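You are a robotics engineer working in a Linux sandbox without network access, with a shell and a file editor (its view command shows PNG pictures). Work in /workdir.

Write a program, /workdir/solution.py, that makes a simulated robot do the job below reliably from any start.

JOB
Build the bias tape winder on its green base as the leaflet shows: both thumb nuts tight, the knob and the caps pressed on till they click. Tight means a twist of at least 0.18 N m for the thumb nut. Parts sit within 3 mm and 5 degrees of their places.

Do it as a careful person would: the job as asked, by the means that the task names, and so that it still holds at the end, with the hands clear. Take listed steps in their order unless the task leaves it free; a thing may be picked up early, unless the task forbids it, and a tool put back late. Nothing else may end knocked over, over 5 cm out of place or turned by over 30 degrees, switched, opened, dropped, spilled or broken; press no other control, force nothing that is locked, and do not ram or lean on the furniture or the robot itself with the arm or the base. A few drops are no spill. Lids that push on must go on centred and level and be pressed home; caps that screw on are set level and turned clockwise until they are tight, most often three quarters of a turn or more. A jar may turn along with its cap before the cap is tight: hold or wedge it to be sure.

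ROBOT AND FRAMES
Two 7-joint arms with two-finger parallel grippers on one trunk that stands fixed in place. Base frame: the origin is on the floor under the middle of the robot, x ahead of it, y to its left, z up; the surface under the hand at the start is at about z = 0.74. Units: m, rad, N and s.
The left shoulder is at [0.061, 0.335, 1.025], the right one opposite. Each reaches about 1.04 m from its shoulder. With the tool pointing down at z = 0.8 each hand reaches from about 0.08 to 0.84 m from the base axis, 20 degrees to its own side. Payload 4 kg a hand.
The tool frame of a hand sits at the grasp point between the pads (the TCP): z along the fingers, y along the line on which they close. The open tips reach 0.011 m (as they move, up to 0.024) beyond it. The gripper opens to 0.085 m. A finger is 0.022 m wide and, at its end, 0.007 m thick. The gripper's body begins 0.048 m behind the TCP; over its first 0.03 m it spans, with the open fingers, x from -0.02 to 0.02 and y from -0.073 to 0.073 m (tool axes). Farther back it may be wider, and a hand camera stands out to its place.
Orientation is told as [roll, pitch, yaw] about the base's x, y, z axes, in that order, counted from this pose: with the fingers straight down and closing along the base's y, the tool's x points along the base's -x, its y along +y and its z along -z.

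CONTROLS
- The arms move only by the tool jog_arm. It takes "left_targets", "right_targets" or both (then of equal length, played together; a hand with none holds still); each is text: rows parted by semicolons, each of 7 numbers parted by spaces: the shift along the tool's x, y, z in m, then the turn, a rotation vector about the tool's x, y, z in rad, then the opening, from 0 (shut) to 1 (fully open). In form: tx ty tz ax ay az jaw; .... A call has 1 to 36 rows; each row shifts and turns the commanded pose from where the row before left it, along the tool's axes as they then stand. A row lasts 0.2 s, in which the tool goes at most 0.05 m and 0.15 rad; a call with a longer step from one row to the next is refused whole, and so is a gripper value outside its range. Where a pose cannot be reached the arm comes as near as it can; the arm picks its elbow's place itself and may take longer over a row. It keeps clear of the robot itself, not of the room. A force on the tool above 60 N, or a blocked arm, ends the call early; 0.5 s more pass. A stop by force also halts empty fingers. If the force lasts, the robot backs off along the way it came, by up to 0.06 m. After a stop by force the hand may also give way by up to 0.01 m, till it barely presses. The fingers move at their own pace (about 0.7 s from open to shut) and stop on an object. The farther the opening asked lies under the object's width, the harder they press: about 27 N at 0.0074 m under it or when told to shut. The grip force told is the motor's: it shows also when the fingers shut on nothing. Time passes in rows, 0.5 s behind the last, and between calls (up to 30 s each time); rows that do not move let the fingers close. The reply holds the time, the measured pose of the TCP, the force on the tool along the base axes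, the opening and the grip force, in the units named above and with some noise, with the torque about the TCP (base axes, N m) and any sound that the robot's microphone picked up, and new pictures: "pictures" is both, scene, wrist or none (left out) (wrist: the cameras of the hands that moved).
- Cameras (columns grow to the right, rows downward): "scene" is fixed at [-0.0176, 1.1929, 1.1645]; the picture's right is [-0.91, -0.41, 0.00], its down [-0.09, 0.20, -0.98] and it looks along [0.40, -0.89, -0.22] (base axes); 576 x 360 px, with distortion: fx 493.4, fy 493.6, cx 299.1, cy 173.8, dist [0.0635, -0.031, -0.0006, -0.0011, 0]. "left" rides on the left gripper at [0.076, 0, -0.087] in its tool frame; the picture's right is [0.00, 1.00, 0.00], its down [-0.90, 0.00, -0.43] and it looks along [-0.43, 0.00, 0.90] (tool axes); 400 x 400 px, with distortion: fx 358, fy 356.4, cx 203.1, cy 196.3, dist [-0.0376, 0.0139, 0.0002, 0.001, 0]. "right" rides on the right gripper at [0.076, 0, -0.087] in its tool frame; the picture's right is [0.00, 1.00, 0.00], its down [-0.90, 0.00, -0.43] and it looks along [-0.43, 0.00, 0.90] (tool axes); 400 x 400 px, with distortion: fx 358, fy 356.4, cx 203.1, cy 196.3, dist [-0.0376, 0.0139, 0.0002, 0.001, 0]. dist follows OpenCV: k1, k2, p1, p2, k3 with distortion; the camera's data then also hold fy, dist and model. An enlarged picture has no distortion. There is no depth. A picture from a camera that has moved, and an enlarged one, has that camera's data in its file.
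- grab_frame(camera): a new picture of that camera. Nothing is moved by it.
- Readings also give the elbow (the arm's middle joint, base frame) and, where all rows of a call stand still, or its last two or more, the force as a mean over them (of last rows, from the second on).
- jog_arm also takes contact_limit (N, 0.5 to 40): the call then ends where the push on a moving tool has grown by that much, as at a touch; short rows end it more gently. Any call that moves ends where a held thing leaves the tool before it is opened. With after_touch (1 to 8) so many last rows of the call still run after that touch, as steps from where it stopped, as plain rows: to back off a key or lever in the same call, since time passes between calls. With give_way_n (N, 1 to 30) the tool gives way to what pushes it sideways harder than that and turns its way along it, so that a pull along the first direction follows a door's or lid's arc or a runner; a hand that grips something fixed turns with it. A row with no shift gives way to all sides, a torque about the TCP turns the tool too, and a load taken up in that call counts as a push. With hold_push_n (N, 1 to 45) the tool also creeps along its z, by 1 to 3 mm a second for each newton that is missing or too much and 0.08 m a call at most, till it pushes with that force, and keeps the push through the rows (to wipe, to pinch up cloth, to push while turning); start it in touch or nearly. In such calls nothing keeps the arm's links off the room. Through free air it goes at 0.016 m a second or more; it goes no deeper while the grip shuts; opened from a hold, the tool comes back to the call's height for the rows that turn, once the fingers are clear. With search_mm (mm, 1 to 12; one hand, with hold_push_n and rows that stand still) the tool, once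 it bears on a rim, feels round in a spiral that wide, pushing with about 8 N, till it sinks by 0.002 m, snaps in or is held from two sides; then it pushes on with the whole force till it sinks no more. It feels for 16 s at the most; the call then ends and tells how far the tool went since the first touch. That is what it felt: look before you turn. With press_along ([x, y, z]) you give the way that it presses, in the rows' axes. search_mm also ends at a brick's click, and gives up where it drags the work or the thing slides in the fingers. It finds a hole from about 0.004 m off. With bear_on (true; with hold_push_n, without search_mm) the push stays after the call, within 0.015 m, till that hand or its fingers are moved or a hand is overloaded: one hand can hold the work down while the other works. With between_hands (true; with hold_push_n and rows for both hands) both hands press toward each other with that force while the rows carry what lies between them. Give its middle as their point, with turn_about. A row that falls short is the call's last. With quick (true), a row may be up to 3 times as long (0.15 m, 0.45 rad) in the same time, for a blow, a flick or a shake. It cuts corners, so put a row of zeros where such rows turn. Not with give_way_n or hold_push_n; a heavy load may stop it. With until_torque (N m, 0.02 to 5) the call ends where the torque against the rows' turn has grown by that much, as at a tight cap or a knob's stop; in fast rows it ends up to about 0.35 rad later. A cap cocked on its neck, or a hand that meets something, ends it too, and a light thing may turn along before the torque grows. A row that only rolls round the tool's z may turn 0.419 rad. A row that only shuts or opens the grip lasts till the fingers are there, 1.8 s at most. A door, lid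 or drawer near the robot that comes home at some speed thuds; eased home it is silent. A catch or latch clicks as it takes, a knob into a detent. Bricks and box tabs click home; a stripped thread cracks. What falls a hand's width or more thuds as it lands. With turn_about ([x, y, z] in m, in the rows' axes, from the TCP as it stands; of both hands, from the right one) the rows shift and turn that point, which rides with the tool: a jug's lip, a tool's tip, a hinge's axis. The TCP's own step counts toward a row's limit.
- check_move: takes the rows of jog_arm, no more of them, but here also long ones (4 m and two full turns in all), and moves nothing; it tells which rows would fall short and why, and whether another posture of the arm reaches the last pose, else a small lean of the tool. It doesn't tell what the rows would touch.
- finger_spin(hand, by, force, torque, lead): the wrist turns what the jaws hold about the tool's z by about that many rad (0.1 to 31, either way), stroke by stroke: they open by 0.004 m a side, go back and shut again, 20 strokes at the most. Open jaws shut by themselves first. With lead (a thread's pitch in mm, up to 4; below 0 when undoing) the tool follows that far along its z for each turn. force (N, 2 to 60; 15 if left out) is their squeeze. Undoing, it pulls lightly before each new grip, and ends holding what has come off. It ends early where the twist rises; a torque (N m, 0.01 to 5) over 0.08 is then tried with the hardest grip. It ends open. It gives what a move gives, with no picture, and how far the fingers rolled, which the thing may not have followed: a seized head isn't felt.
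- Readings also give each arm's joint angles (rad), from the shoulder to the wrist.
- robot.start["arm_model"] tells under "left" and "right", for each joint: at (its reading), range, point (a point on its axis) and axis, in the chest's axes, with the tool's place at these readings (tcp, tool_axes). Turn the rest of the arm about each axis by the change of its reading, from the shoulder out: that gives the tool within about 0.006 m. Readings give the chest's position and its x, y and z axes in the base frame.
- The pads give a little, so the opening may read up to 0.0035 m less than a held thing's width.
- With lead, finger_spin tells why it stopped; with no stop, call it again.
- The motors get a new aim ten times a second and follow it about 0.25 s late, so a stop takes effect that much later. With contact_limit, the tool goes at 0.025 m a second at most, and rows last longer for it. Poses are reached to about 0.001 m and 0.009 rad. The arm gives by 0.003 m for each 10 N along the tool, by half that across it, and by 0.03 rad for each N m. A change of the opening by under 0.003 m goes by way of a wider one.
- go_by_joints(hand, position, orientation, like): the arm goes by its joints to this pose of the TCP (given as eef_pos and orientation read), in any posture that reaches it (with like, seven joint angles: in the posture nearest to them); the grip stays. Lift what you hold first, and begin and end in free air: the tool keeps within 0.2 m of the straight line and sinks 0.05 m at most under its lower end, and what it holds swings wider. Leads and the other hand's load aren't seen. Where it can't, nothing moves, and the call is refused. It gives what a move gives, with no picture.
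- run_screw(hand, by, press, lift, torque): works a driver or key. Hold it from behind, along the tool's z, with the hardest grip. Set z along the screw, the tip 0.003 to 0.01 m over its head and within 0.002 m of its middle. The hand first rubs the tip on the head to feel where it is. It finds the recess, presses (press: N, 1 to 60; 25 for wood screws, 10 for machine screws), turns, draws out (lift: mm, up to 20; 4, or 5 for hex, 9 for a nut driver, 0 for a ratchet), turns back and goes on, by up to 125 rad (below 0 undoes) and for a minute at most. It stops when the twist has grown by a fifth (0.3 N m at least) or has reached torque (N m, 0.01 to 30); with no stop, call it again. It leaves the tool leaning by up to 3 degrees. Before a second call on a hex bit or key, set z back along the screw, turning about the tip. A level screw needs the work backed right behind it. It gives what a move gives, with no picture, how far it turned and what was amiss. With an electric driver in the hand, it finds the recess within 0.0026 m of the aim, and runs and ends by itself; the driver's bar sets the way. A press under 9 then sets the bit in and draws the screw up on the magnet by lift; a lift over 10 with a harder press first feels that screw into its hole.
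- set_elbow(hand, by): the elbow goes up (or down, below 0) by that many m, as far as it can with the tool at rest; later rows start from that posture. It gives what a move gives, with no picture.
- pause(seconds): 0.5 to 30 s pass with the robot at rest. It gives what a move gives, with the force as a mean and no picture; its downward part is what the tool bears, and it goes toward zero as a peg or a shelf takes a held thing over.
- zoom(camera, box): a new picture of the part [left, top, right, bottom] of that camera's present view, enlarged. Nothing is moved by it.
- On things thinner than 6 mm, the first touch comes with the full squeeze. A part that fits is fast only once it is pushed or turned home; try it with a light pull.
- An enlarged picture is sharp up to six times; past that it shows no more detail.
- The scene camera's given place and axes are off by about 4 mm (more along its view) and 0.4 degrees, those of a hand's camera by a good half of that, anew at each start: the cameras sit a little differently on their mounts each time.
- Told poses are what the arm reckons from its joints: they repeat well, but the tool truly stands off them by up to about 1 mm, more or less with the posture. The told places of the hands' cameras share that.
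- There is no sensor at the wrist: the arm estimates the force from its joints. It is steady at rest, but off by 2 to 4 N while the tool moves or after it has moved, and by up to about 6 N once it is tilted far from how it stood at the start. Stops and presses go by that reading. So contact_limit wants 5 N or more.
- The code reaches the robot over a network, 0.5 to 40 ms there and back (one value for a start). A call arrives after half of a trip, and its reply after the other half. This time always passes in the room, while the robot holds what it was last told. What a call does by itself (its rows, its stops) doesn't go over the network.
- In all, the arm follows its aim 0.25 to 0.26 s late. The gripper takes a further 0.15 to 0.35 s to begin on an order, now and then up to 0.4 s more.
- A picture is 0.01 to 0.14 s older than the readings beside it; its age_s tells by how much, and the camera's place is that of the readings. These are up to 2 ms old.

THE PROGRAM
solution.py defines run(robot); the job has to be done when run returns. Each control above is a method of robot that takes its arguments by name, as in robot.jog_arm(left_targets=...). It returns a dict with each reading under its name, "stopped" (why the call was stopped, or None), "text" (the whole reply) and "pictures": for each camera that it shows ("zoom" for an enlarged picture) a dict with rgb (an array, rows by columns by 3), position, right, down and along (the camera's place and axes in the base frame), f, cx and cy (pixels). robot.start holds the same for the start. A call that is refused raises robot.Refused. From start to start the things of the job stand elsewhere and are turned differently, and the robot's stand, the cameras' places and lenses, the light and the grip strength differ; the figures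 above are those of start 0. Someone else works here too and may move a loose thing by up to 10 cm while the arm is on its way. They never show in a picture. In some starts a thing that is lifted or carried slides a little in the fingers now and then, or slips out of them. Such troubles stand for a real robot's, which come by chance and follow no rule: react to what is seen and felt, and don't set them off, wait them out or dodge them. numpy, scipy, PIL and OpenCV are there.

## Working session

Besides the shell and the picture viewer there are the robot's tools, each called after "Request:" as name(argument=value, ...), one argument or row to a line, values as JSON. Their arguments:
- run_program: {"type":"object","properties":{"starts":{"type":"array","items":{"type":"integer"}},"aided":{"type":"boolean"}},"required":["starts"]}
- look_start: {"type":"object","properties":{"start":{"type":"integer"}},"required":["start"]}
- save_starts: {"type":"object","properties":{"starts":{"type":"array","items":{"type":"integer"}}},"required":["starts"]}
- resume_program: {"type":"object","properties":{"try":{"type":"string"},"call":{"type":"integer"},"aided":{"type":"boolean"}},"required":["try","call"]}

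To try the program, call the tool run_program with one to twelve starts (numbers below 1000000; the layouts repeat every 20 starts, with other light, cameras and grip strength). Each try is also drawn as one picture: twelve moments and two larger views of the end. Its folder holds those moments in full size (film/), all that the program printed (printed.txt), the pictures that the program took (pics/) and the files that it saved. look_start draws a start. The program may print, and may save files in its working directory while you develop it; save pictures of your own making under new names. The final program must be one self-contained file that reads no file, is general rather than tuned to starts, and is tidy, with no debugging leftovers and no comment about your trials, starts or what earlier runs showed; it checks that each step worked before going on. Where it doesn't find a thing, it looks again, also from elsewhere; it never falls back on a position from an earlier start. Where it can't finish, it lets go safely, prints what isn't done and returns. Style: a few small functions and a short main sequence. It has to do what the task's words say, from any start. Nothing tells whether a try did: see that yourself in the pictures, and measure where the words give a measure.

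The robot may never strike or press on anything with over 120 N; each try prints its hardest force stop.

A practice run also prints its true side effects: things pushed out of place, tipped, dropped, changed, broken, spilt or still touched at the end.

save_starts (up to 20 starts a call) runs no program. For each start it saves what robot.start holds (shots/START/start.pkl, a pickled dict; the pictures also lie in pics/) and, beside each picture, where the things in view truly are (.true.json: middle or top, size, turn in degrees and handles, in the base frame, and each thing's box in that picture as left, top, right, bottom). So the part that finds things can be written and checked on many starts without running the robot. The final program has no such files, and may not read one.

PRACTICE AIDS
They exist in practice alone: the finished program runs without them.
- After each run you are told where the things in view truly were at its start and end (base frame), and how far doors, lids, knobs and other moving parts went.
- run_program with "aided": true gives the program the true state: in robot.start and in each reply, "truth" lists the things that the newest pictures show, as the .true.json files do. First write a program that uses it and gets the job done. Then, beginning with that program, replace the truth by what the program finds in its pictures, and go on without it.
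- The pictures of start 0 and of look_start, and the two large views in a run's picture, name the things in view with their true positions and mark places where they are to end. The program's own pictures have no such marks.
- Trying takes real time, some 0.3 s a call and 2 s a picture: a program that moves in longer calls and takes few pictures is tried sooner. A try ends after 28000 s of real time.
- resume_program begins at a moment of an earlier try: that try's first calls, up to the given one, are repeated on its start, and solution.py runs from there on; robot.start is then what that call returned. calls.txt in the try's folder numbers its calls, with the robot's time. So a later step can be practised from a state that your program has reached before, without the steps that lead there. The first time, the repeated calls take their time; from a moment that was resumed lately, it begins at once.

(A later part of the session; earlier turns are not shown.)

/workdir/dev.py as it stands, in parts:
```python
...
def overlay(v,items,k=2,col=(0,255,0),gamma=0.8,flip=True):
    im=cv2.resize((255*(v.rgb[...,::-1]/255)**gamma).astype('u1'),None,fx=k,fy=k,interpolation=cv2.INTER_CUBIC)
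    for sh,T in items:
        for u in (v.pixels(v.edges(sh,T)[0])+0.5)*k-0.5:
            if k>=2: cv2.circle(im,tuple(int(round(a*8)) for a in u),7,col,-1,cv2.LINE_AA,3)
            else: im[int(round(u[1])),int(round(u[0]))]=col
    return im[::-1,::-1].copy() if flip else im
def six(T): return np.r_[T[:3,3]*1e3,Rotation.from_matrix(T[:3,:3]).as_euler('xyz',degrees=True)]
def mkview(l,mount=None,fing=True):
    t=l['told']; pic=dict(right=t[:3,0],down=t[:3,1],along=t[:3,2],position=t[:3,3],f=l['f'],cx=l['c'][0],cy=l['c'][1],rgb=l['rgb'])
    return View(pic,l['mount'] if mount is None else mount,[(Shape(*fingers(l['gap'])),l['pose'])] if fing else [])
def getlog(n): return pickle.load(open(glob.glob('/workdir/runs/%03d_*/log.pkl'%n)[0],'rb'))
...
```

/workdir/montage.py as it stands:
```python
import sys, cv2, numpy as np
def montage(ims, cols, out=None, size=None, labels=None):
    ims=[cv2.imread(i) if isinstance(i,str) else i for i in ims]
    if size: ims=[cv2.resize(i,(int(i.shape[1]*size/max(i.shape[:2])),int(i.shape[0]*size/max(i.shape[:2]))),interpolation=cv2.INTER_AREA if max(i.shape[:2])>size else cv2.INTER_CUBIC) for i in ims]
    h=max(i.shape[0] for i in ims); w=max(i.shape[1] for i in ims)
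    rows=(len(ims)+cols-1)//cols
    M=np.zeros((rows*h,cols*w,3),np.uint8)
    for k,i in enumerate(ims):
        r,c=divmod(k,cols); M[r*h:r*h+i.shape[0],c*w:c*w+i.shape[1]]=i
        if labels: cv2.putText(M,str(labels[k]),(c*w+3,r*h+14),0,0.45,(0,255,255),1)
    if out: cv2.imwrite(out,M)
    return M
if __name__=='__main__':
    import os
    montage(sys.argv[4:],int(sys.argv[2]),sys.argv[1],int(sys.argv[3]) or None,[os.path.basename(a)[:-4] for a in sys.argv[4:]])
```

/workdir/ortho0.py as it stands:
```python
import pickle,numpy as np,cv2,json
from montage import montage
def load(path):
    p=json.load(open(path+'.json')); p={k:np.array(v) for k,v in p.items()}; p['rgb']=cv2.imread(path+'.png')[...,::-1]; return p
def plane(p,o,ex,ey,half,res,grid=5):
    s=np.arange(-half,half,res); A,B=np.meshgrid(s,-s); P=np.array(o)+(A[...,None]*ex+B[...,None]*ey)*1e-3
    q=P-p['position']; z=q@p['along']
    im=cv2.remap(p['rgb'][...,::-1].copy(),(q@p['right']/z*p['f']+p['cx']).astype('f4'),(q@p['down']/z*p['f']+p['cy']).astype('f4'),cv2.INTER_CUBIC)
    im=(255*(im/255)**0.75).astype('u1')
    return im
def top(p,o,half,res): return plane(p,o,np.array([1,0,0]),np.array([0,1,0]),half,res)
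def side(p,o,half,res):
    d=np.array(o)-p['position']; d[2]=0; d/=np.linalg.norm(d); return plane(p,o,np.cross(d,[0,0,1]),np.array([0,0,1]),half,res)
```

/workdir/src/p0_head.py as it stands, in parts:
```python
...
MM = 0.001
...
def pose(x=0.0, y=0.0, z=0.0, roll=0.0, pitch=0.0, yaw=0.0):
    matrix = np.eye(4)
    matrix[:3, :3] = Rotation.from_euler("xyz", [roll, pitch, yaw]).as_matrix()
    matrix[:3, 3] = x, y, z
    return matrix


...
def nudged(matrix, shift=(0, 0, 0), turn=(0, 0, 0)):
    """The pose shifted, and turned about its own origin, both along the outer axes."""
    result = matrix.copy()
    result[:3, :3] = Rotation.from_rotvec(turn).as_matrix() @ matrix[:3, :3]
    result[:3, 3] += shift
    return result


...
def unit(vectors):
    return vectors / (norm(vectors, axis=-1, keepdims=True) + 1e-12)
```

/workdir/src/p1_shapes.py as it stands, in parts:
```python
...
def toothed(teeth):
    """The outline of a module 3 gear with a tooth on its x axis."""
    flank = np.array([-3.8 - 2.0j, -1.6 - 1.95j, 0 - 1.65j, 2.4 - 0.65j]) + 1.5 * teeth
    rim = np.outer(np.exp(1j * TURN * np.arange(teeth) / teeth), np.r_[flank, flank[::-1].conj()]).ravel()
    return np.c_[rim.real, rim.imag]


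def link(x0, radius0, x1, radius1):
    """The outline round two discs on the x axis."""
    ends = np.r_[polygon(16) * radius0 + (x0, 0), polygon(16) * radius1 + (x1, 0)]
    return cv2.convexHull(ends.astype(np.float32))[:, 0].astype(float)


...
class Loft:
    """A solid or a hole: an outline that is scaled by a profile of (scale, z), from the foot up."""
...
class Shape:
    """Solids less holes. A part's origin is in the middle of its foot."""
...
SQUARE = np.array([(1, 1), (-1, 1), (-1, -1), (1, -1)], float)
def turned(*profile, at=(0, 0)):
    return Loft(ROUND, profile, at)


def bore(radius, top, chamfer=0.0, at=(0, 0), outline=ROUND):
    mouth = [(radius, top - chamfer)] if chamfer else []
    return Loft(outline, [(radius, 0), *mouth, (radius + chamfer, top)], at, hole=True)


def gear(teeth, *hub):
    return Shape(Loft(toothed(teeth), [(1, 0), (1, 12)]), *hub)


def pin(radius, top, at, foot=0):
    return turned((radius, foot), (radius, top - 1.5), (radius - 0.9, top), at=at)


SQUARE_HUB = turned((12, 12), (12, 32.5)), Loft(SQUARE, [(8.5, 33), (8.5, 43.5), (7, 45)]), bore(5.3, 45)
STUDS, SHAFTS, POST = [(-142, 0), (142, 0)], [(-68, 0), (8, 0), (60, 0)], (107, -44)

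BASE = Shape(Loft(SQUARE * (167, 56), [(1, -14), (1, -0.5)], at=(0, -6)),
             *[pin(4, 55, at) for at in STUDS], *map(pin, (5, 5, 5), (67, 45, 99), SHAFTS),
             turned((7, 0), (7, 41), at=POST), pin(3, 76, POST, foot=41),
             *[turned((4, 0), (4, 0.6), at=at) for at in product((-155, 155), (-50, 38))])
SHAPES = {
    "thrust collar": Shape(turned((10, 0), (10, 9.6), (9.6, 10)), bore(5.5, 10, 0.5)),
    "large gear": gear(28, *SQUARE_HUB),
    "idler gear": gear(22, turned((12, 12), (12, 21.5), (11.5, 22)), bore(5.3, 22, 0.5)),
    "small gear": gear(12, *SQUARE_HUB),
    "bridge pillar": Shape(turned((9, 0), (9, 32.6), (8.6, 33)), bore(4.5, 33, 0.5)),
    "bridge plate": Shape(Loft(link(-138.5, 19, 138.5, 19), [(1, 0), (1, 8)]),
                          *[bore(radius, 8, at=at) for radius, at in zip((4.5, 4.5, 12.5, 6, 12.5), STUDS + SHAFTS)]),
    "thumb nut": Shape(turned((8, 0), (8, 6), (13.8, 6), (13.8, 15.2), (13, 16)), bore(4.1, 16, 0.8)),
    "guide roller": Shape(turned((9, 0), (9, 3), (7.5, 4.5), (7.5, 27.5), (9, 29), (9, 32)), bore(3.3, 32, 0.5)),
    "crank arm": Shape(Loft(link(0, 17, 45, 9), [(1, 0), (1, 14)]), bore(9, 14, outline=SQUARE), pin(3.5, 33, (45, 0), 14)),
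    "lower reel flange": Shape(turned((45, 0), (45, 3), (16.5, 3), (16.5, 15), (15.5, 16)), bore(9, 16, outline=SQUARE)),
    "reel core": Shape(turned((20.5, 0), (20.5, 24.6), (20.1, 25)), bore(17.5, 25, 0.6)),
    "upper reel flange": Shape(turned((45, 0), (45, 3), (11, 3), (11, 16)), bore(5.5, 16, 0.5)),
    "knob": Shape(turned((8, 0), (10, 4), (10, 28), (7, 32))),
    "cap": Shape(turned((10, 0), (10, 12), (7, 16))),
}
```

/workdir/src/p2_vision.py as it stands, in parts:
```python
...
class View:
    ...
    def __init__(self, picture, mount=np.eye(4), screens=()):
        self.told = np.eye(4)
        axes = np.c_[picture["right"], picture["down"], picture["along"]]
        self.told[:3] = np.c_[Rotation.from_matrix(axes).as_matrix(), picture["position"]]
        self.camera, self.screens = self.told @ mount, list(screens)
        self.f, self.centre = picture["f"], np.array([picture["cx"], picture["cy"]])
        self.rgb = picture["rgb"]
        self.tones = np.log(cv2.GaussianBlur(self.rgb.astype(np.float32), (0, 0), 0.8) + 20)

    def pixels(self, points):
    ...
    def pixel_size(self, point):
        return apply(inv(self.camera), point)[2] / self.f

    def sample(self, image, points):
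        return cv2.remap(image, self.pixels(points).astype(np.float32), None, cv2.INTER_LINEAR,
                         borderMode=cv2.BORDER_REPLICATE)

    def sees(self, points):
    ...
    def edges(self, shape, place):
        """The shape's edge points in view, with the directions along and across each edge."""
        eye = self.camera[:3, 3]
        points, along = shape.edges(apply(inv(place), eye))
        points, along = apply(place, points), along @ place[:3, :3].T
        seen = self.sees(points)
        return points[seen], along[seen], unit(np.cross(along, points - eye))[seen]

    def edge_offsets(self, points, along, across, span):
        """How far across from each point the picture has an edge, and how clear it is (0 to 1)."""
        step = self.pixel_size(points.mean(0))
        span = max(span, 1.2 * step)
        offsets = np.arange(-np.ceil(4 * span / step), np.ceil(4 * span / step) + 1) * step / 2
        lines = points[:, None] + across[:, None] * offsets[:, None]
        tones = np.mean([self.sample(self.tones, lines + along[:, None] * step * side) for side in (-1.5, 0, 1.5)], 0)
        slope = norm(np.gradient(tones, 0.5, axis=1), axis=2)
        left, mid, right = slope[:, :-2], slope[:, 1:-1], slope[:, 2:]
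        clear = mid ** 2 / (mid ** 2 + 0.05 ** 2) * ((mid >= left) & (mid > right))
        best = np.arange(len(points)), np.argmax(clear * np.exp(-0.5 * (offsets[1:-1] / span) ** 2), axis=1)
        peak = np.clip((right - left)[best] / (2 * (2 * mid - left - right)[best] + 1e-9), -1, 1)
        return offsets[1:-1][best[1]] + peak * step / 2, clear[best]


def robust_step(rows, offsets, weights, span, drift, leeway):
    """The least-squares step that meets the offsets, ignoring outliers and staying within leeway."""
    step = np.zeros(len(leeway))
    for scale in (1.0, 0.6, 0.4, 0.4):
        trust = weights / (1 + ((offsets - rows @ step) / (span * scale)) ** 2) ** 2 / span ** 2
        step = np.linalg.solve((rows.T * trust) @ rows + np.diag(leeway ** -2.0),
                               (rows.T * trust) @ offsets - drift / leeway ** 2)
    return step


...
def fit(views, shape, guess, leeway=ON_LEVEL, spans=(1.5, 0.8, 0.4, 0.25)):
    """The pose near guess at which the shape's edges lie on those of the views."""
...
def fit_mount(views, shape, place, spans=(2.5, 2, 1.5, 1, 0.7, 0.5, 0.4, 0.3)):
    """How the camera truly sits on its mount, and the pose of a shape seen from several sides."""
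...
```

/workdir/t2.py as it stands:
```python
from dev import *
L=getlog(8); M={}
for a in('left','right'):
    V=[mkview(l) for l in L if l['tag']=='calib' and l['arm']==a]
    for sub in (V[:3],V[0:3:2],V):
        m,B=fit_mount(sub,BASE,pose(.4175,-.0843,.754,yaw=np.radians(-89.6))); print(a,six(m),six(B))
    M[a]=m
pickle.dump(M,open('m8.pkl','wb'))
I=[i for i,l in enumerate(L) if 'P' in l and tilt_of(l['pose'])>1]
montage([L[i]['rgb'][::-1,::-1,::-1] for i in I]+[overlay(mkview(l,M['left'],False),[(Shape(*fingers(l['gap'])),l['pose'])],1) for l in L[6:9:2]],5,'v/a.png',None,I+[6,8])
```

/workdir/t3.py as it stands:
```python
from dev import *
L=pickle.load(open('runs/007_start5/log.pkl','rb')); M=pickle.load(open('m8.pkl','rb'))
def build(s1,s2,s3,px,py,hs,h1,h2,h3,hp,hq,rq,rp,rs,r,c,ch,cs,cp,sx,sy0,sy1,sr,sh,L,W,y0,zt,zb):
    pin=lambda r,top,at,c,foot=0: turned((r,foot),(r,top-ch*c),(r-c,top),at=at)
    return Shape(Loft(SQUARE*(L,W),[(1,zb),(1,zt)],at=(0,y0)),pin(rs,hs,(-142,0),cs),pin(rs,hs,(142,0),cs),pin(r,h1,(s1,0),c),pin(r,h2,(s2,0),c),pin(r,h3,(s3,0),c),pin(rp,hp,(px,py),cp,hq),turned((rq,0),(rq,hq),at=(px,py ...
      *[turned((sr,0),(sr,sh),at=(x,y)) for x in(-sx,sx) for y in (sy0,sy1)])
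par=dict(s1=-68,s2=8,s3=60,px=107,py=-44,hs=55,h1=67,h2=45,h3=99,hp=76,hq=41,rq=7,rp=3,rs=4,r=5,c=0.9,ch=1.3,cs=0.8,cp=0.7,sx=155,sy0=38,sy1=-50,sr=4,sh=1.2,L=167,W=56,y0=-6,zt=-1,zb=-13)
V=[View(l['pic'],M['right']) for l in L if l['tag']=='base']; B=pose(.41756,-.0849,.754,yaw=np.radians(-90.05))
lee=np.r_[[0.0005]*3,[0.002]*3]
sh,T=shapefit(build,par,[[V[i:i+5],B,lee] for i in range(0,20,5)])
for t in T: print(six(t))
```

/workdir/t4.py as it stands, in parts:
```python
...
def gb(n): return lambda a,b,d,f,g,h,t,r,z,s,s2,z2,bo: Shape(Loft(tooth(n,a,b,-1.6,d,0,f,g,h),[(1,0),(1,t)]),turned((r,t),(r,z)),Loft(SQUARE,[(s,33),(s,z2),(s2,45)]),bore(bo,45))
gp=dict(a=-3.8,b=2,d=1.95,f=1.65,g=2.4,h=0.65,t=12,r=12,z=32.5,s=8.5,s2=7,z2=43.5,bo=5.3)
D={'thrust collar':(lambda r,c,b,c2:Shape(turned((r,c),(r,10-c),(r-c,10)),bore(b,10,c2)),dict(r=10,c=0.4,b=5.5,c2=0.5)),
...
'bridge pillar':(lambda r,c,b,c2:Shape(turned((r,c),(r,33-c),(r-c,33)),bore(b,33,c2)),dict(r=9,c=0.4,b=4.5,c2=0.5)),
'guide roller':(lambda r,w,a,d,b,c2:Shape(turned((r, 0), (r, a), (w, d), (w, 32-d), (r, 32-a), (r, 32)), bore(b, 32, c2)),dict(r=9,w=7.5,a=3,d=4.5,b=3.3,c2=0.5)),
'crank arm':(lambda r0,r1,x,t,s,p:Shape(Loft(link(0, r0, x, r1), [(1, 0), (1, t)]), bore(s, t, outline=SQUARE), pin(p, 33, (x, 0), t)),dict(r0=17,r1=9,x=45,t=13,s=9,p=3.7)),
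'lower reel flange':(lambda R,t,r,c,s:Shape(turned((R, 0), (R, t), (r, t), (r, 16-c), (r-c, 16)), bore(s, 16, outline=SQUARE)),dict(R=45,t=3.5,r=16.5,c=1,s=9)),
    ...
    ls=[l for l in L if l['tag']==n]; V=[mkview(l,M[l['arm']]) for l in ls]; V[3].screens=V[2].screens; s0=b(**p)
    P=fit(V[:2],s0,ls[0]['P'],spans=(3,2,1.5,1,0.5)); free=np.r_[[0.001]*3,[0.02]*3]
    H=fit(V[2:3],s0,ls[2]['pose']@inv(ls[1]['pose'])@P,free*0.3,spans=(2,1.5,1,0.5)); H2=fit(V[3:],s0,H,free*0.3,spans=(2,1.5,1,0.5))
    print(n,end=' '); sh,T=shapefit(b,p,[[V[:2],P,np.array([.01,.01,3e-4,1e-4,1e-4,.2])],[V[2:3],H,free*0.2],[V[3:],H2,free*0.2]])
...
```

View /workdir/v/b.png

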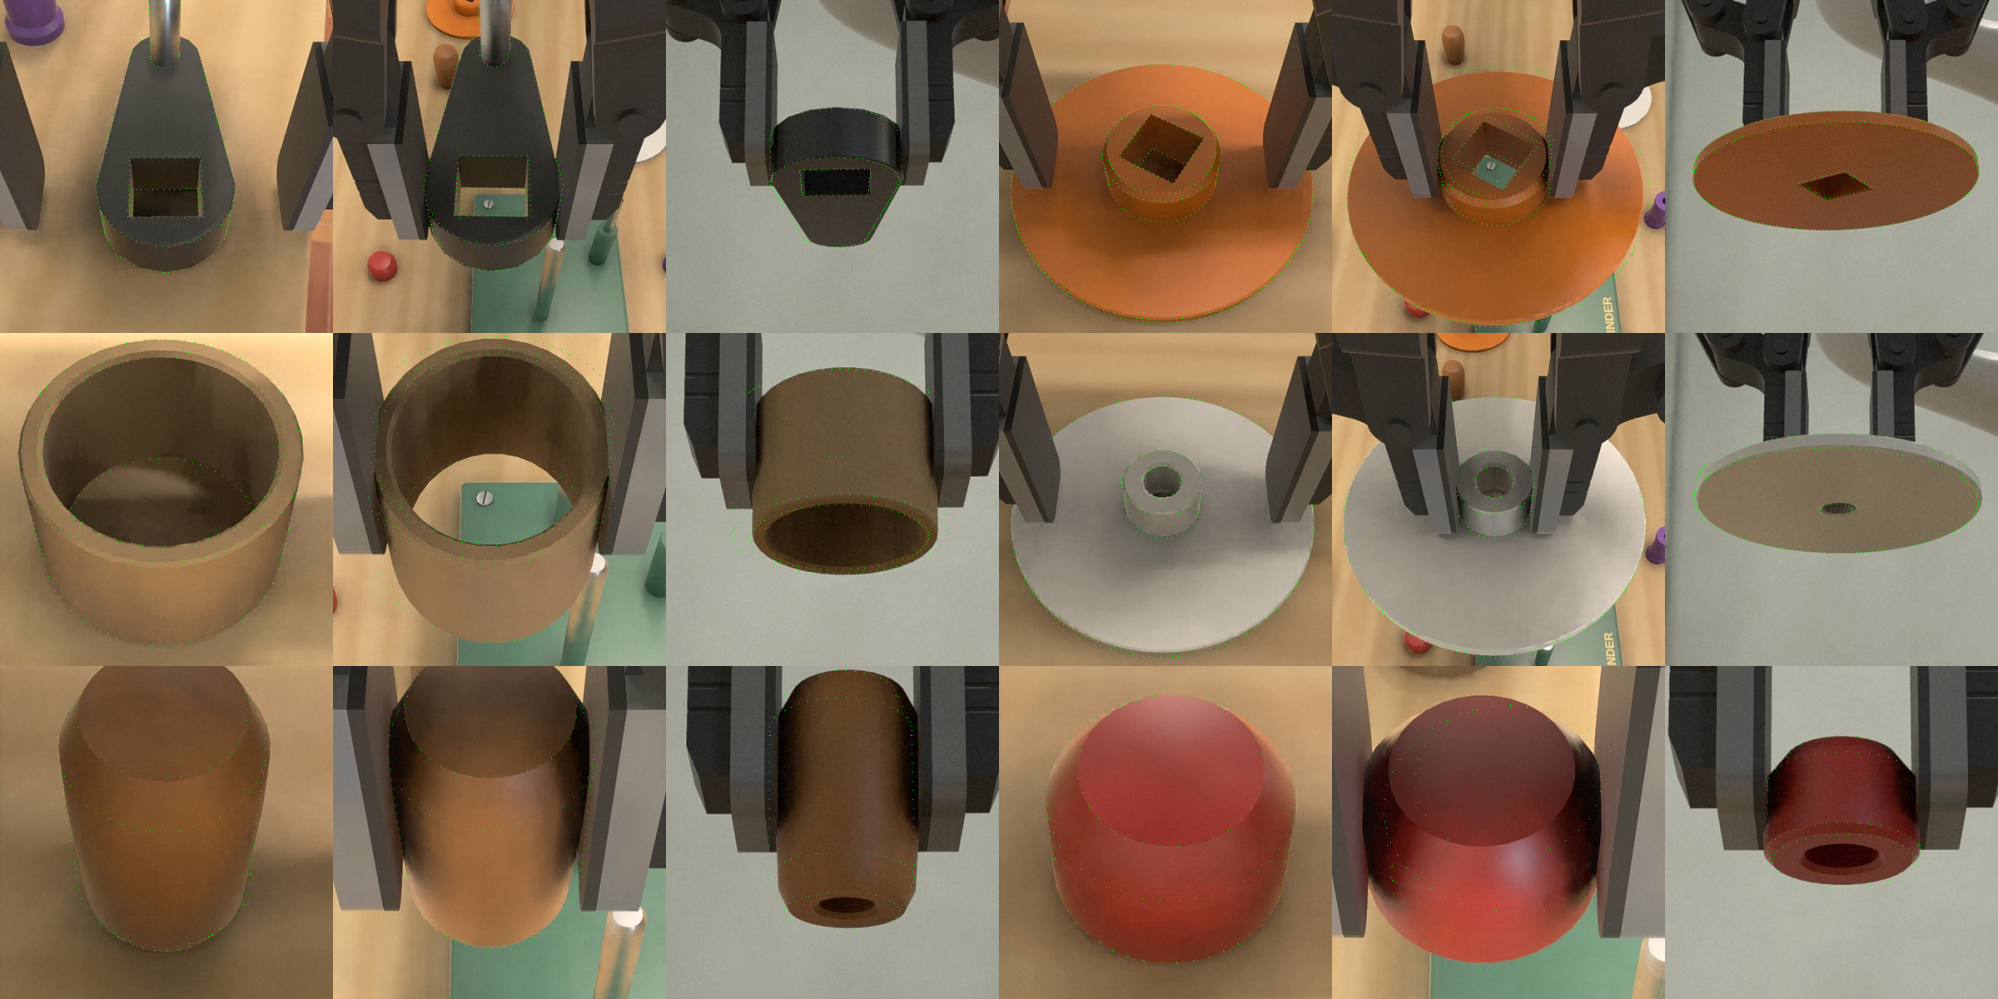

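```bash
cd /workdir; python3 - <<'E'
s=open('src/p2_vision.py').read()
a=s.index('    def edge_offsets'); b=s.index('def robust_step')
s=s[:a]+'''    def grain(self, blur):
        """The edge in each pixel, as a vector at twice its angle, in units of the picture's noise."""
        blur = round(max(blur, 0.8), 1)
        if blur not in self.grains:
            tones = cv2.GaussianBlur(self.tones, (0, 0), blur)
            dx, dy = cv2.Scharr(tones, -1, 1, 0), cv2.Scharr(tones, -1, 0, 1)
            parts = [cv2.transform(part, np.ones((1, 3))) for part in (dx * dx - dy * dy, 2 * dx * dy)]
            self.grains[blur] = cv2.merge(parts) / (np.median(cv2.magnitude(*parts)[::3, ::3]) + 1e-6)
        return self.grains[blur]

    def normals(self, points, along):
        """The directions that the grain has on edges that run along these lines."""
        way = unit(self.pixels(points + along * 0.1 * MM) - self.pixels(points))
        return np.c_[way[:, 1] ** 2 - way[:, 0] ** 2, -2 * way[:, 0] * way[:, 1]][:, None]

    def edge_offsets(self, points, along, across, span):
        """How far across from each point the picture has an edge, and how clear it is (0 to 1)."""
        pixel = self.pixel_size(points.mean(0))
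        span = max(span, 1.2 * pixel)
        offsets = np.linspace(-2.5, 2.5, 31) * span
        grain = self.sample(self.grain(span / pixel / 4), self.pixels(points[:, None] + across[:, None] * offsets[:, None]))
        slope = np.sqrt(np.maximum(3 * (grain * self.normals(points, along)).sum(2) - 2 * norm(grain, axis=2), 0))
        left, mid, right = slope[:, :-2], slope[:, 1:-1], slope[:, 2:]
        clear = mid ** 2 / (mid ** 2 + 3 * mid + 30) * ((mid >= left) & (mid > right))
        best = np.arange(len(points)), np.argmax(clear * np.exp(-0.5 * (offsets[1:-1] / span) ** 2), axis=1)
        near = np.exp(-0.5 * ((offsets - offsets[1:-1][best[1], None]) / max(1.5 * pixel, span / 3)) ** 2) * slope ** 4
        return near @ offsets / (near.sum(1) + 1e-9), clear[best]

    def agreement(self, shape, place, shifts=np.zeros((1, 3)), tolerance=0.25 * MM):
        """How well the shape's edges show in the picture (0 to 1), for each shift of its pose."""
        points, along, _ = self.edges(shape, place)
        if len(points) < 12:
            return np.zeros(len(shifts))
        points, along = points[::len(points) // 250 + 1], along[::len(points) // 250 + 1]
        middle = points.mean(0)
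        pixels = self.pixels(points)[:, None] + self.pixels(middle + shifts) - self.pixels(middle)
        grain = self.sample(self.grain(tolerance / self.pixel_size(middle)), pixels)
        size = cv2.magnitude(*cv2.split(grain))
        return (np.maximum(2 * (grain * self.normals(points, along)).sum(2) - size, 0) / (size + 20)).mean(0)


def search(view, shape, guesses, reach, pitch=0.7 * MM):
    """The pose that agrees best with the view, among the guesses shifted level by up to reach."""
    steps = np.arange(-int(reach / pitch), int(reach / pitch) + 1) * pitch
    shifts = np.array([(x, y, 0) for x, y in product(steps, steps) if np.hypot(x, y) <= reach])
    scores = np.array([view.agreement(shape, guess, shifts, pitch * 0.6) for guess in guesses])
    guess, shift = np.unravel_index(scores.argmax(), scores.shape)
    return nudged(guesses[guess], shifts[shift])


'''+s[b:]
s=s.replace('''        self.tones = np.log(cv2.GaussianBlur(self.rgb.astype(np.float32), (0, 0), 0.8) + 20)
''','''        self.tones, self.grains = np.log(self.rgb.astype(np.float32) + 20), {}
''')
s=s.replace('''    def sample(self, image, points):
        return cv2.remap(image, self.pixels(points).astype(np.float32), None, cv2.INTER_LINEAR,
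                         borderMode=cv2.BORDER_REPLICATE)
''','''    @staticmethod
    def sample(image, pixels):
        return cv2.remap(image, pixels.astype(np.float32), None, cv2.INTER_LINEAR, borderMode=cv2.BORDER_REPLICATE)
''')
s=s.replace("** 2) ** 2 / span ** 2","** 2) ** 2 / (0.5 * MM) ** 2")
open('src/p2_vision.py','w').write(s)
s=open('t4.py').read()
s=s.replace("P=fit(V[:2],s0,ls[0]['P'],spans=(3,2,1.5,1,0.5))","P=fit(V[:2],s0,search(V[0],s0,[ls[0]['P']],0.006))").replace("ls[2]['pose']@inv(ls[1]['pose'])@P,free*0.3,spans=(2,1.5,1,0.5))","search(V[2],s0,[ls[2]['pose']@inv(ls[1]['pose'])@P],0.004),free*0.3)").replace("fit(V[3:],s0,H,free*0.3,spans=(2,1.5,1,0.5))","fit(V[3:],s0,H,free*0.3,spans=(2.5,2,1.5,1,0.5))")
s=s.replace("a=-3.8,b=2,d=1.95,f=1.65,g=2.4,h=0.65","a=-3.6,b=2.4,d=2.15,f=1.9,g=2.4,h=0.8").replace("r=9,w=7.5","r=9.3,w=8").replace("r1=9,x=45","r1=10,x=44")
open('t4.py','w').write(s)
E
python3 t2.py; python3 t3.py; time python3 t4.py
```

```text
left [ 1.7  -3.16  2.24  0.09  0.02 -0.02] [416.4  -85.83 754.     0.    -0.   -90.18]
left [ 1.57 -2.66  2.72  0.24  0.07  0.  ] [416.41 -85.79 754.     0.     0.   -90.11]
left [ 1.59 -2.98  2.55  0.16  0.06 -0.03] [416.34 -85.76 754.     0.     0.   -90.11]
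right [-0.61  0.26 -0.08  0.05  0.13  0.07] [417.59 -84.97 754.     0.    -0.   -90.12]
right [-0.68  0.15 -0.05  0.03  0.14  0.08] [417.6  -84.98 754.     0.    -0.   -90.12]
right [-0.66  0.19 -0.14  0.03  0.15 -0.01] [417.55 -84.98 754.     0.    -0.   -90.05]
{'s1': -67.76, 's2': 8.22, 's3': 60.23, 'px': 107.24, 'py': -43.94, 'hs': 55.52, 'h1': 67.38, 'h2': 45.27, 'h3': 99.33, 'hp': 76.18, 'hq': 40.5, 'rq': 6.88, 'rp': 3.0, 'rs': 3.85, 'r': 4.96, 'c': 1.1, 'ch': 1.47, 'cs': 0.9, 'cp': 0.97, 'sx': 155.39, 'sy0': 38.05, 'sy1': -49.98, 'sr': 3.93, 'sh': 1.59, 'L': 167.06, 'W': 55.59, 'y0': -5.91, 'zt': -1.35, 'zb': -13.0}
[417.31 -84.16 754.25   0.14   0.05 -89.93]
[417.61 -84.57 754.3   -0.08  -0.05 -89.96]
[417.51 -84.55 755.05   0.07  -0.04 -90.02]
[417.32 -84.93 754.05   0.11  -0.01 -90.  ]
[ 1.59 -2.98  2.55  0.16  0.06 -0.03]
thrust collar {'r': 10.01, 'c': 0.49, 'b': 5.38, 'c2': 0.68}
    [259.52  11.17 740.04   0.    -0.   105.01] pre [  1.76   2.23 -24.95] held [  1.65   0.15 -25.13   0.21  -0.06 -75.86]
large gear {'a': -3.7, 'b': 2.27, 'd': 2.11, 'f': 1.85, 'g': 2.37, 'h': 0.84, 't': 10.05, 'r': 11.82, 'z': 32.63, 's': 8.31, 's2': 6.86, 'z2': 43.52, 'bo': 5.22}
    [ 366.92  142.2   740.01    0.     -0.   -105.48] pre [ -2.12   1.79 -45.89] held [ -2.29  -0.09 -45.88   0.12   0.07  74.71]
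small gear {'a': -3.57, 'b': 2.35, 'd': 1.93, 'f': 1.79, 'g': 2.41, 'h': 0.68, 't': 10.96, 'r': 11.98, 'z': 32.51, 's': 8.28, 's2': 6.78, 'z2': 43.45, 'bo': 5.29}
    [625.78 219.14 740.02  -0.     0.   161.13] pre [  0.95   0.67 -45.98] held [  0.3    0.35 -46.07   0.1   -0.2  -18.72]
idler gear {'r': 11.91, 'c': 0.36, 'b': 5.24, 'c2': 0.24}
    [ 509.54  154.2   740.03    0.      0.   -138.36] pre [  1.56   0.38 -37.17] held [  1.14   0.41 -37.28   0.06  -0.07  41.88]
bridge pillar {'r': 8.98, 'c': 0.41, 'b': 4.35, 'c2': 0.68}
    [284.68 103.21 740.03  -0.     0.    86.88] pre [  0.95   1.78 -38.47] held [  0.31   0.18 -38.51  -0.11   0.08 -92.37]
guide roller {'r': 9.51, 'w': 8.02, 'a': 2.9, 'd': 4.72, 'b': 3.27, 'c2': 0.42}
    [ 310.7  -192.24  740.03    0.     -0.     23.43] pre [  1.25   0.22 -25.36] held [   1.97    0.9   -25.52   -0.1     0.29 -157.19]
crank arm {'r0': 17.0, 'r1': 9.94, 'x': 43.9, 't': 12.78, 's': 8.74, 'p': 3.95}
    [ 256.26 -126.55  740.01   -0.      0.    -79.79] pre [  0.68  -0.6  -25.08] held [ -0.08   0.06 -24.98  -0.29  -0.19  -0.  ]
lower reel flange {'R': 44.91, 't': 3.35, 'r': 16.4, 'c': 1.46, 's': 8.62}
    [ 476.2  -492.54  739.9     0.      0.    149.47] pre [ -0.1   -0.46 -27.9 ] held [ -1.4    1.73 -27.77  -0.05   0.02 -32.74]
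reel core {'r': 20.3, 'c': 0.15, 'b': 16.83, 'c2': 0.26}
    [ 466.12 -327.28  739.97    0.      0.    158.74] pre [ -0.09   0.38 -31.43] held [  0.15   2.38 -31.48  -0.05   0.11 -20.01]
upper reel flange {'R': 45.02, 't': 3.5, 'r': 10.51, 'b': 5.21, 'c2': 0.42}
    [ 338.39 -335.59  740.02   -0.     -0.   -179.63] pre [  0.81   0.   -28.48] held [  1.53   0.95 -28.48   0.21  -0.05   0.47]
knob {'r0': 8.91, 'z0': 5.0, 'r': 11.19, 'z1': 30.15, 'r1': 8.79, 'h': 35.06}
    [ 494.23 -388.98  740.01    0.      0.      0.53] pre [  0.97  -0.25 -34.99] held [   1.57    0.65  -34.99   -0.09    0.   -179.66]
cap {'r0': 9.95, 'z0': 1.19, 'r': 10.78, 'z1': 11.94, 'r1': 7.87, 'h': 15.86}
    [ 536.83 -189.38  739.98   -0.      0.      0.62] pre [  0.33  -1.72 -27.42] held [   0.73    1.08  -27.32   -0.02    0.1  -179.73]
real	0m19.971s
user	0m21.030s
sys	0m0.323s
```

```bash
cd /workdir; cat > t5.py <<'E'
from dev import *
L=getlog(8)
for i,l in enumerate(L):
    if i<12 or 38<=i<56 or i>62: print(i,l['arm'],l['tag'][:10],six(inv(l['pose'])@l['told']))
E
python3 t5.py
```

```text
0 left calib [-76.03  -0.28  86.8  154.41  -0.02  89.99]
1 left calib [-75.8    0.28  86.7  154.46   0.07  89.98]
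2 left calib [-75.56   0.11  86.6  154.61  -0.05  89.95]
3 left calib [-75.06   0.01  86.8  154.6   -0.05  89.93]
4 left calib [-75.2    0.2   86.8  154.6   -0.03  90.01]
5 left fingers [-75.2   -0.03  86.9  154.64   0.06  90.03]
6 left fingers [-75.47   0.17  86.95 154.57   0.05  90.  ]
7 left fingers [-75.07   0.03  87.05 154.61   0.04  89.94]
8 left fingers [-75.58   0.75  86.75 154.56   0.1   89.91]
9 left fingers [-75.44   0.42  87.03 154.58   0.05  89.95]
10 left thrust col [-75.46   0.04  87.07 154.68  -0.03  89.95]
11 left thrust col [-75.06   0.14  87.08 154.66  -0.03  89.96]
38 right crank arm [-75.39   0.34  87.05 154.57  -0.1   90.02]
39 right crank arm [-75.34   0.48  86.9  154.48   0.01  89.95]
40 right crank arm [-75.66   0.42  86.67 154.55  -0.01  89.98]
41 left crank arm [-75.75  -0.45  86.84 154.58   0.05  89.9 ]
42 right lower reel [-75.87   0.05  87.05 154.63   0.08  89.98]
43 right lower reel [-76.3   -0.12  86.8  154.6    0.02  89.99]
44 right lower reel [-75.75   0.33  86.7  154.53  -0.12  89.94]
45 left lower reel [-75.74  -0.55  86.78 154.53   0.01  89.9 ]
46 right reel core [-76.    -0.17  86.9  154.61   0.02  89.93]
47 right reel core [-76.03   0.18  86.75 154.59   0.03  89.99]
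48 right reel core [-75.8    0.1   86.9  154.55  -0.05  89.98]
49 left reel core [-75.74  -0.35  86.78 154.53  -0.05  89.92]
50 right upper reel [-76.3   -0.23  87.   154.58  -0.03  90.  ]
51 right upper reel [-76.1   -0.33  86.7  154.58  -0.02  90.01]
52 right upper reel [-75.9    0.48  86.8  154.47  -0.12  90.03]
53 left upper reel [-75.74  -0.25  86.78 154.53  -0.05  89.92]
54 right guide roll [-76.06  -0.01  87.07 154.67  -0.    89.97]
55 right guide roll [-75.98   0.32  86.95 154.57   0.05  89.91]
63 right knob [-76.    -0.19  86.9  154.63  -0.02  89.96]
64 right knob [-75.57   0.06  86.75 154.5   -0.1   90.02]
65 left knob [-75.74  -0.25  86.78 154.54   0.01  89.9 ]
66 right cap [-76.17   0.33  86.95 154.57  -0.01  89.93]
67 right cap [-76.17  -0.17  86.95 154.58  -0.01  89.93]
68 right cap [-75.7    0.31  87.   154.51  -0.07  90.07]
69 left cap [-75.74  -0.25  86.78 154.53   0.01  89.9 ]
```

View /workdir/v/b.png

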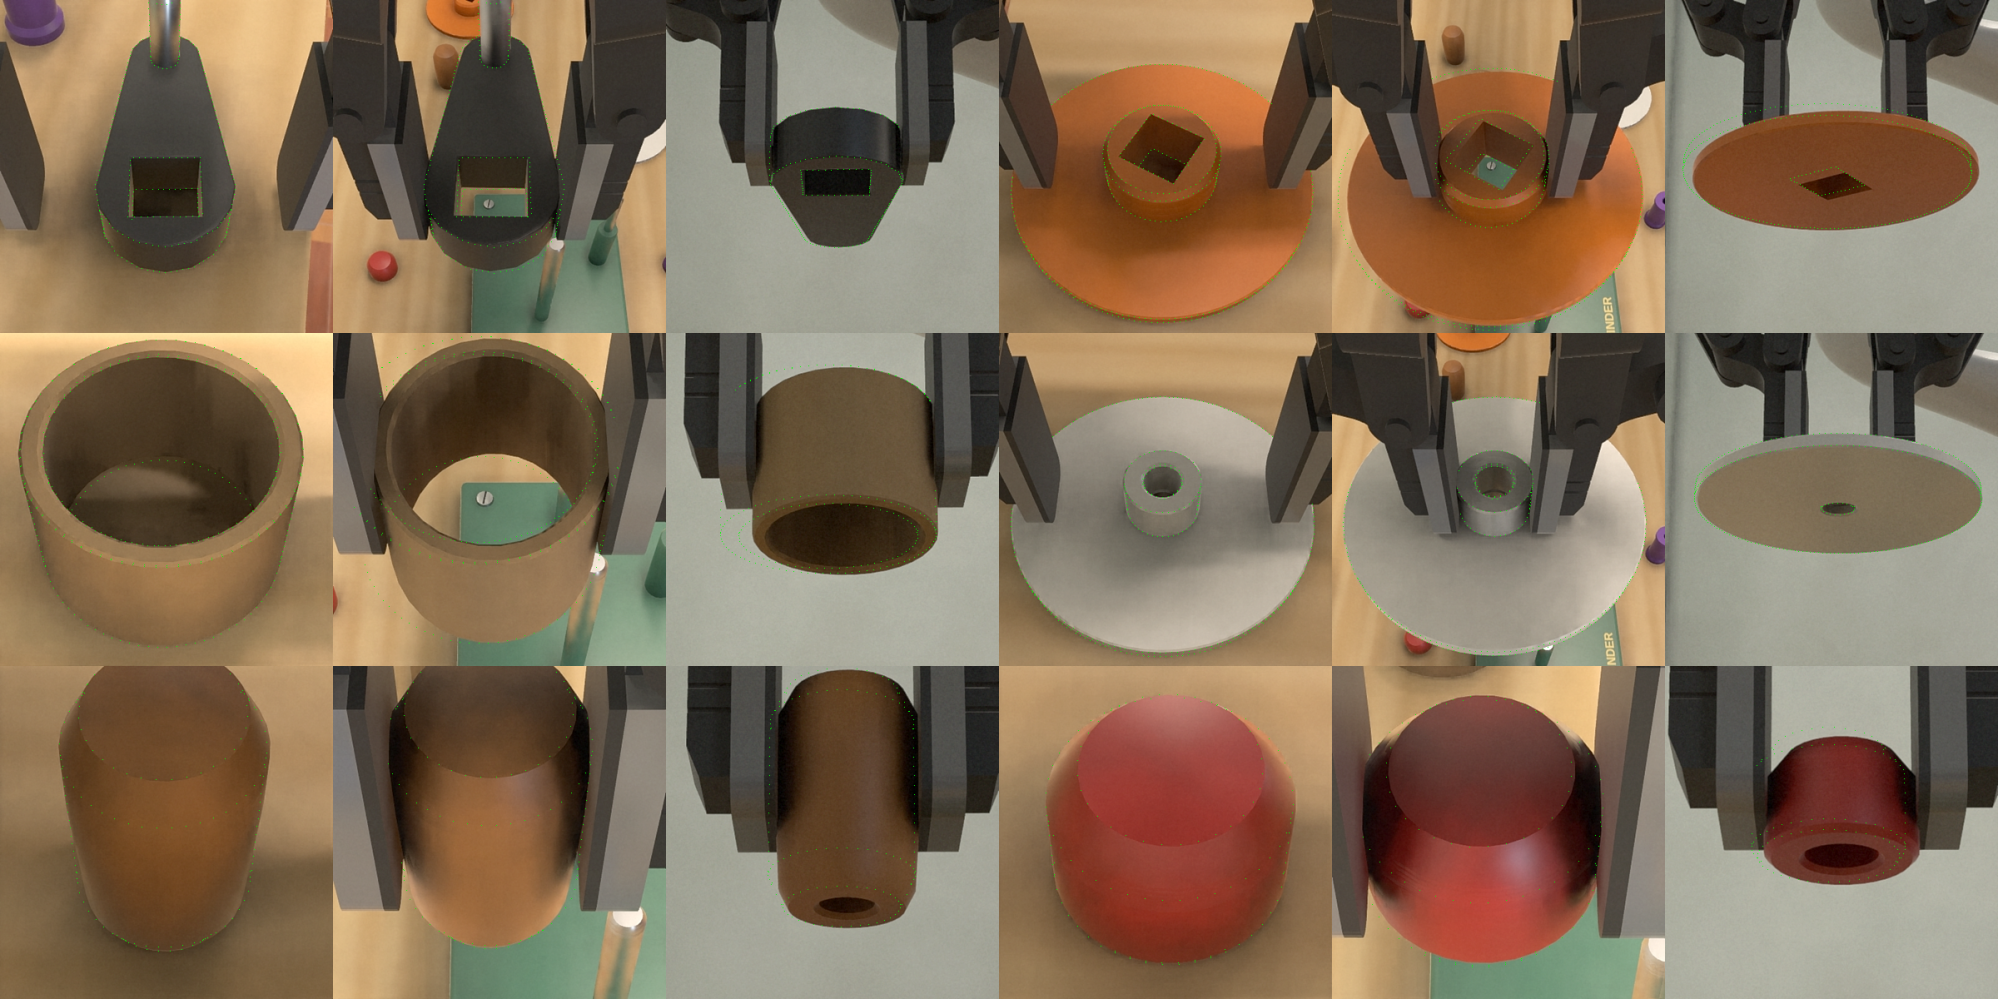

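```bash
cd /workdir; python3 - <<'E'
s=open('src/p1_shapes.py').read()
a=s.index('def gear(')
s=s[:a]+'''def gear(teeth, *hub):
    return Shape(Loft(toothed(teeth), [(1, 0), (1, 10)]), *hub)


def pin(radius, top, at, foot=0):
    return turned((radius, foot), (radius, top - 1.5), (radius - 1, top), at=at)


SQUARE_HUB = turned((11.9, 10), (11.9, 32.6)), Loft(SQUARE, [(8.3, 33), (8.3, 43.5), (6.8, 45)]), bore(5.25, 45)
STUDS, SHAFTS, POST = [(-142, 0), (142, 0)], [(-67.8, 0), (8.1, 0), (60.1, 0)], (107.1, -44)
CRANK_PIN = (44, 0)

BASE = Shape(Loft(SQUARE * (167, 55.6), [(1, -13), (1, -1.2)], at=(0, -6)),
             *[pin(3.9, 55.3, at) for at in STUDS], *map(pin, (4.95, 4.95, 4.95), (67.3, 45.3, 99.3), SHAFTS),
             turned((6.9, 0), (6.9, 40.5), at=POST), pin(3, 76.2, POST, foot=41),
             *[turned((3.95, 0), (3.95, 1.6), at=at) for at in product((-155.2, 155.2), (-50, 38))])
SHAPES = {
    "thrust collar": Shape(turned((10, 0.5), (10, 9.5), (9.5, 10)), bore(5.35, 10, 0.65)),
    "large gear": gear(28, *SQUARE_HUB),
    "idler gear": gear(22, turned((11.9, 10), (11.9, 21.6), (11.5, 22)), bore(5.25, 22)),
    "small gear": gear(12, *SQUARE_HUB),
    "bridge pillar": Shape(turned((9, 0.4), (9, 32.6), (8.6, 33)), bore(4.35, 33, 0.65)),
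    "bridge plate": Shape(Loft(link(-138.5, 19, 138.5, 19), [(1, 0), (1, 8)]),
                          *[bore(radius, 8, at=at) for radius, at in zip((4.5, 4.5, 12.5, 6, 12.5), STUDS + SHAFTS)]),
    "thumb nut": Shape(turned((8, 0), (8, 6), (13.8, 6), (13.8, 15.2), (13, 16)), bore(4.1, 16, 0.8)),
    "guide roller": Shape(turned((9.5, 0), (9.5, 2.9), (8, 4.7), (8, 27.3), (9.5, 29.1), (9.5, 32)), bore(3.3, 32, 0.5)),
    "crank arm": Shape(Loft(link(0, 17, 44, 10), [(1, 0), (1, 12.8)]), bore(8.7, 12.8, outline=SQUARE),
                       pin(3.95, 33, CRANK_PIN, foot=12.8)),
    "lower reel flange": Shape(turned((45, 0), (45, 3.5), (16.4, 3.5), (16.4, 14.5), (14.9, 16)),
                               bore(8.7, 16, outline=SQUARE)),
    "reel core": Shape(turned((20.3, 0.4), (20.3, 24.6), (19.9, 25)), bore(16.9, 25, 0.65)),
    "upper reel flange": Shape(turned((45, 0), (45, 3.5), (11, 3.5), (11, 15.5), (10.5, 16)), bore(5.3, 16, 0.5)),
    "knob": Shape(turned((8.8, 0), (11.2, 5), (11.2, 30.1), (8.8, 35))),
    "cap": Shape(turned((10, 0), (10.9, 1.2), (10.9, 12), (7.9, 16))),
}


'''
s=s.replace("[-3.8 - 2.0j, -1.6 - 1.95j, 0 - 1.65j, 2.4 - 0.65j]","[-3.7 - 2.3j, -1.6 - 2.05j, 0 - 1.85j, 2.4 - 0.8j]")
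open('src/p1_shapes.py','w').write(s)
E
cat > t5.py <<'E'
from dev import *
L=getlog(8); M=pickle.load(open('m8.pkl','rb'))
for src in ('cam','tcp'):
  for a in('left','right'):
    ls=[l for l in L if l['arm']==a]
    C=np.mean([inv(l['pose'])@l['told'] for l in ls],0)
    mk=lambda l,m=None: mkview(dict(l,told=l['pose']@C) if src=='tcp' else l,m)
    V=[mk(l) for l in ls if l['tag']=='calib']
    m,B=fit_mount(V,BASE,pose(.4175,-.0843,.754,yaw=np.radians(-89.6))); print(src,a,six(m),six(B))
    print(np.array([(six(fit([v],BASE,B))-six(B))[[0,1,5]] for v in V]).T)
    D=[]
    for n,sh in SHAPES.items():
        q=[l for l in ls if l['tag']==n]
        if len(q)<3 or n in('thumb nut','bridge plate'): continue
        V=[mk(l,m) for l in q]; P=fit(V[:1],sh,search(V[0],sh,[q[0]['P']],0.006)); P2=fit(V[1:2],sh,P)
        h1,h2=V[1].told@inv(C),V[2].told@inv(C); g=inv(h1)@P2; g[1,3]=0
        H=inv(h2)@fit(V[2:3],sh,h2@g)
        D.append([*(six(P2)-six(P))[:2],(H-g)[0,3]*1e3,H[1,3]*1e3,V[0].agreement(sh,P)[0],V[1].agreement(sh,P2)[0],V[2].agreement(sh,h2@H)[0]])
    print(np.array(D).T)
sh=SHAPES['lower reel flange']; ims=[]
for i in (44,45):
    v=mkview(L[i],M[L[i]['arm']]); P=fit([v],sh,L[i]['P'],np.r_[[.003]*3,[.1]*3],spans=(3,3,2,2,1.5,1.5,1,1,0.5,0.3)); print(six(inv(L[i]['P'])@P),v.agreement(sh,P)); ims.append(overlay(v,[(sh,P)]))
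montage(ims,2,'v/a.png',600)
E
python3 t5.py
```

```text
cam left [ 1.81 -3.09  2.38  0.09  0.   -0.05] [416.36 -85.58 754.     0.     0.   -90.1 ]
[[-0.02 -0.01  0.14  0.07  0.08]
 [-0.12  0.11 -0.1   0.01  0.16]
 [ 0.03 -0.01  0.   -0.13 -0.03]]
[[-0.25 -0.04  0.26  0.24 -0.02]
 [-0.1  -0.02 -0.15  0.26 -0.03]
 [ 0.09 -0.1   0.   -0.05  0.05]
 [ 0.19  0.1   0.31  0.17  0.18]
 [ 0.74  0.58  0.2   0.7   0.81]
 [ 0.69  0.57  0.23  0.65  0.82]
 [ 0.49  0.52  0.27  0.55  0.65]]
cam right [-0.74 -0.63 -0.59 -0.22  0.18 -0.02] [417.53 -84.83 754.     0.    -0.   -90.01]
[[ 0.02  0.01  0.02  0.1   0.15]
 [ 0.09 -0.06 -0.16  0.03  0.07]
 [ 0.03 -0.06 -0.04 -0.09 -0.14]]
[[-0.17 -0.14  0.35  0.31  0.2   0.63  0.49]
 [-0.23  0.06 -0.1  -0.51  0.05  0.4   0.28]
 [ 0.16  0.27 -0.66 -0.67  0.1   0.09  0.05]
 [ 0.38  0.28  0.37  0.32  0.27  0.41  0.4 ]
 [ 0.78  0.76  0.75  0.58  0.82  0.55  0.64]
 [ 0.52  0.76  0.71  0.61  0.69  0.48  0.52]
 [ 0.56  0.71  0.32  0.3   0.59  0.56  0.57]]
tcp left [ 1.96 -2.99  2.31  0.08 -0.01 -0.07] [416.26 -85.44 754.     0.     0.   -90.09]
[[-0.    0.02 -0.12  0.19  0.17]
 [ 0.01 -0.08 -0.08 -0.    0.22]
 [ 0.03 -0.05 -0.01 -0.05 -0.1 ]]
[[ 0.32  0.08  0.22 -0.06  0.03]
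 [-0.09  0.07 -0.1   0.05  0.08]
 [ 0.09 -0.18  0.   -0.02  0.03]
 [ 0.34  0.25  0.42  0.29  0.31]
 [ 0.74  0.58  0.2   0.7   0.81]
 [ 0.68  0.58  0.19  0.65  0.82]
 [ 0.5   0.53  0.27  0.55  0.63]]
tcp right [-0.99 -0.2  -0.38 -0.21  0.2  -0.12] [416.71 -84.92 754.    -0.     0.   -89.93]
[[-0.    0.05  0.02 -0.06 -0.11]
 [-0.03  0.06 -0.08  0.19 -0.09]
 [ 0.04 -0.05  0.01 -0.02 -0.04]]
[[ 0.21  0.1  -0.01  0.26  0.29  0.55  0.5 ]
 [-0.1   0.35 -0.06 -0.02 -0.15  0.14 -0.28]
 [ 0.17  0.3  -0.71 -0.7   0.12  0.08 -0.03]
 [ 0.21  0.12  0.16  0.14  0.08  0.25  0.16]
 [ 0.78  0.74  0.74  0.57  0.82  0.55  0.64]
 [ 0.52  0.76  0.71  0.59  0.68  0.47  0.52]
 [ 0.57  0.71  0.33  0.3   0.59  0.57  0.56]]
[ 0.11  1.06 -3.28 -1.43 -0.65  0.9 ] [0.69]
[ 2.45  0.47 -2.   -1.42 -0.3   1.64] [0.89]
```

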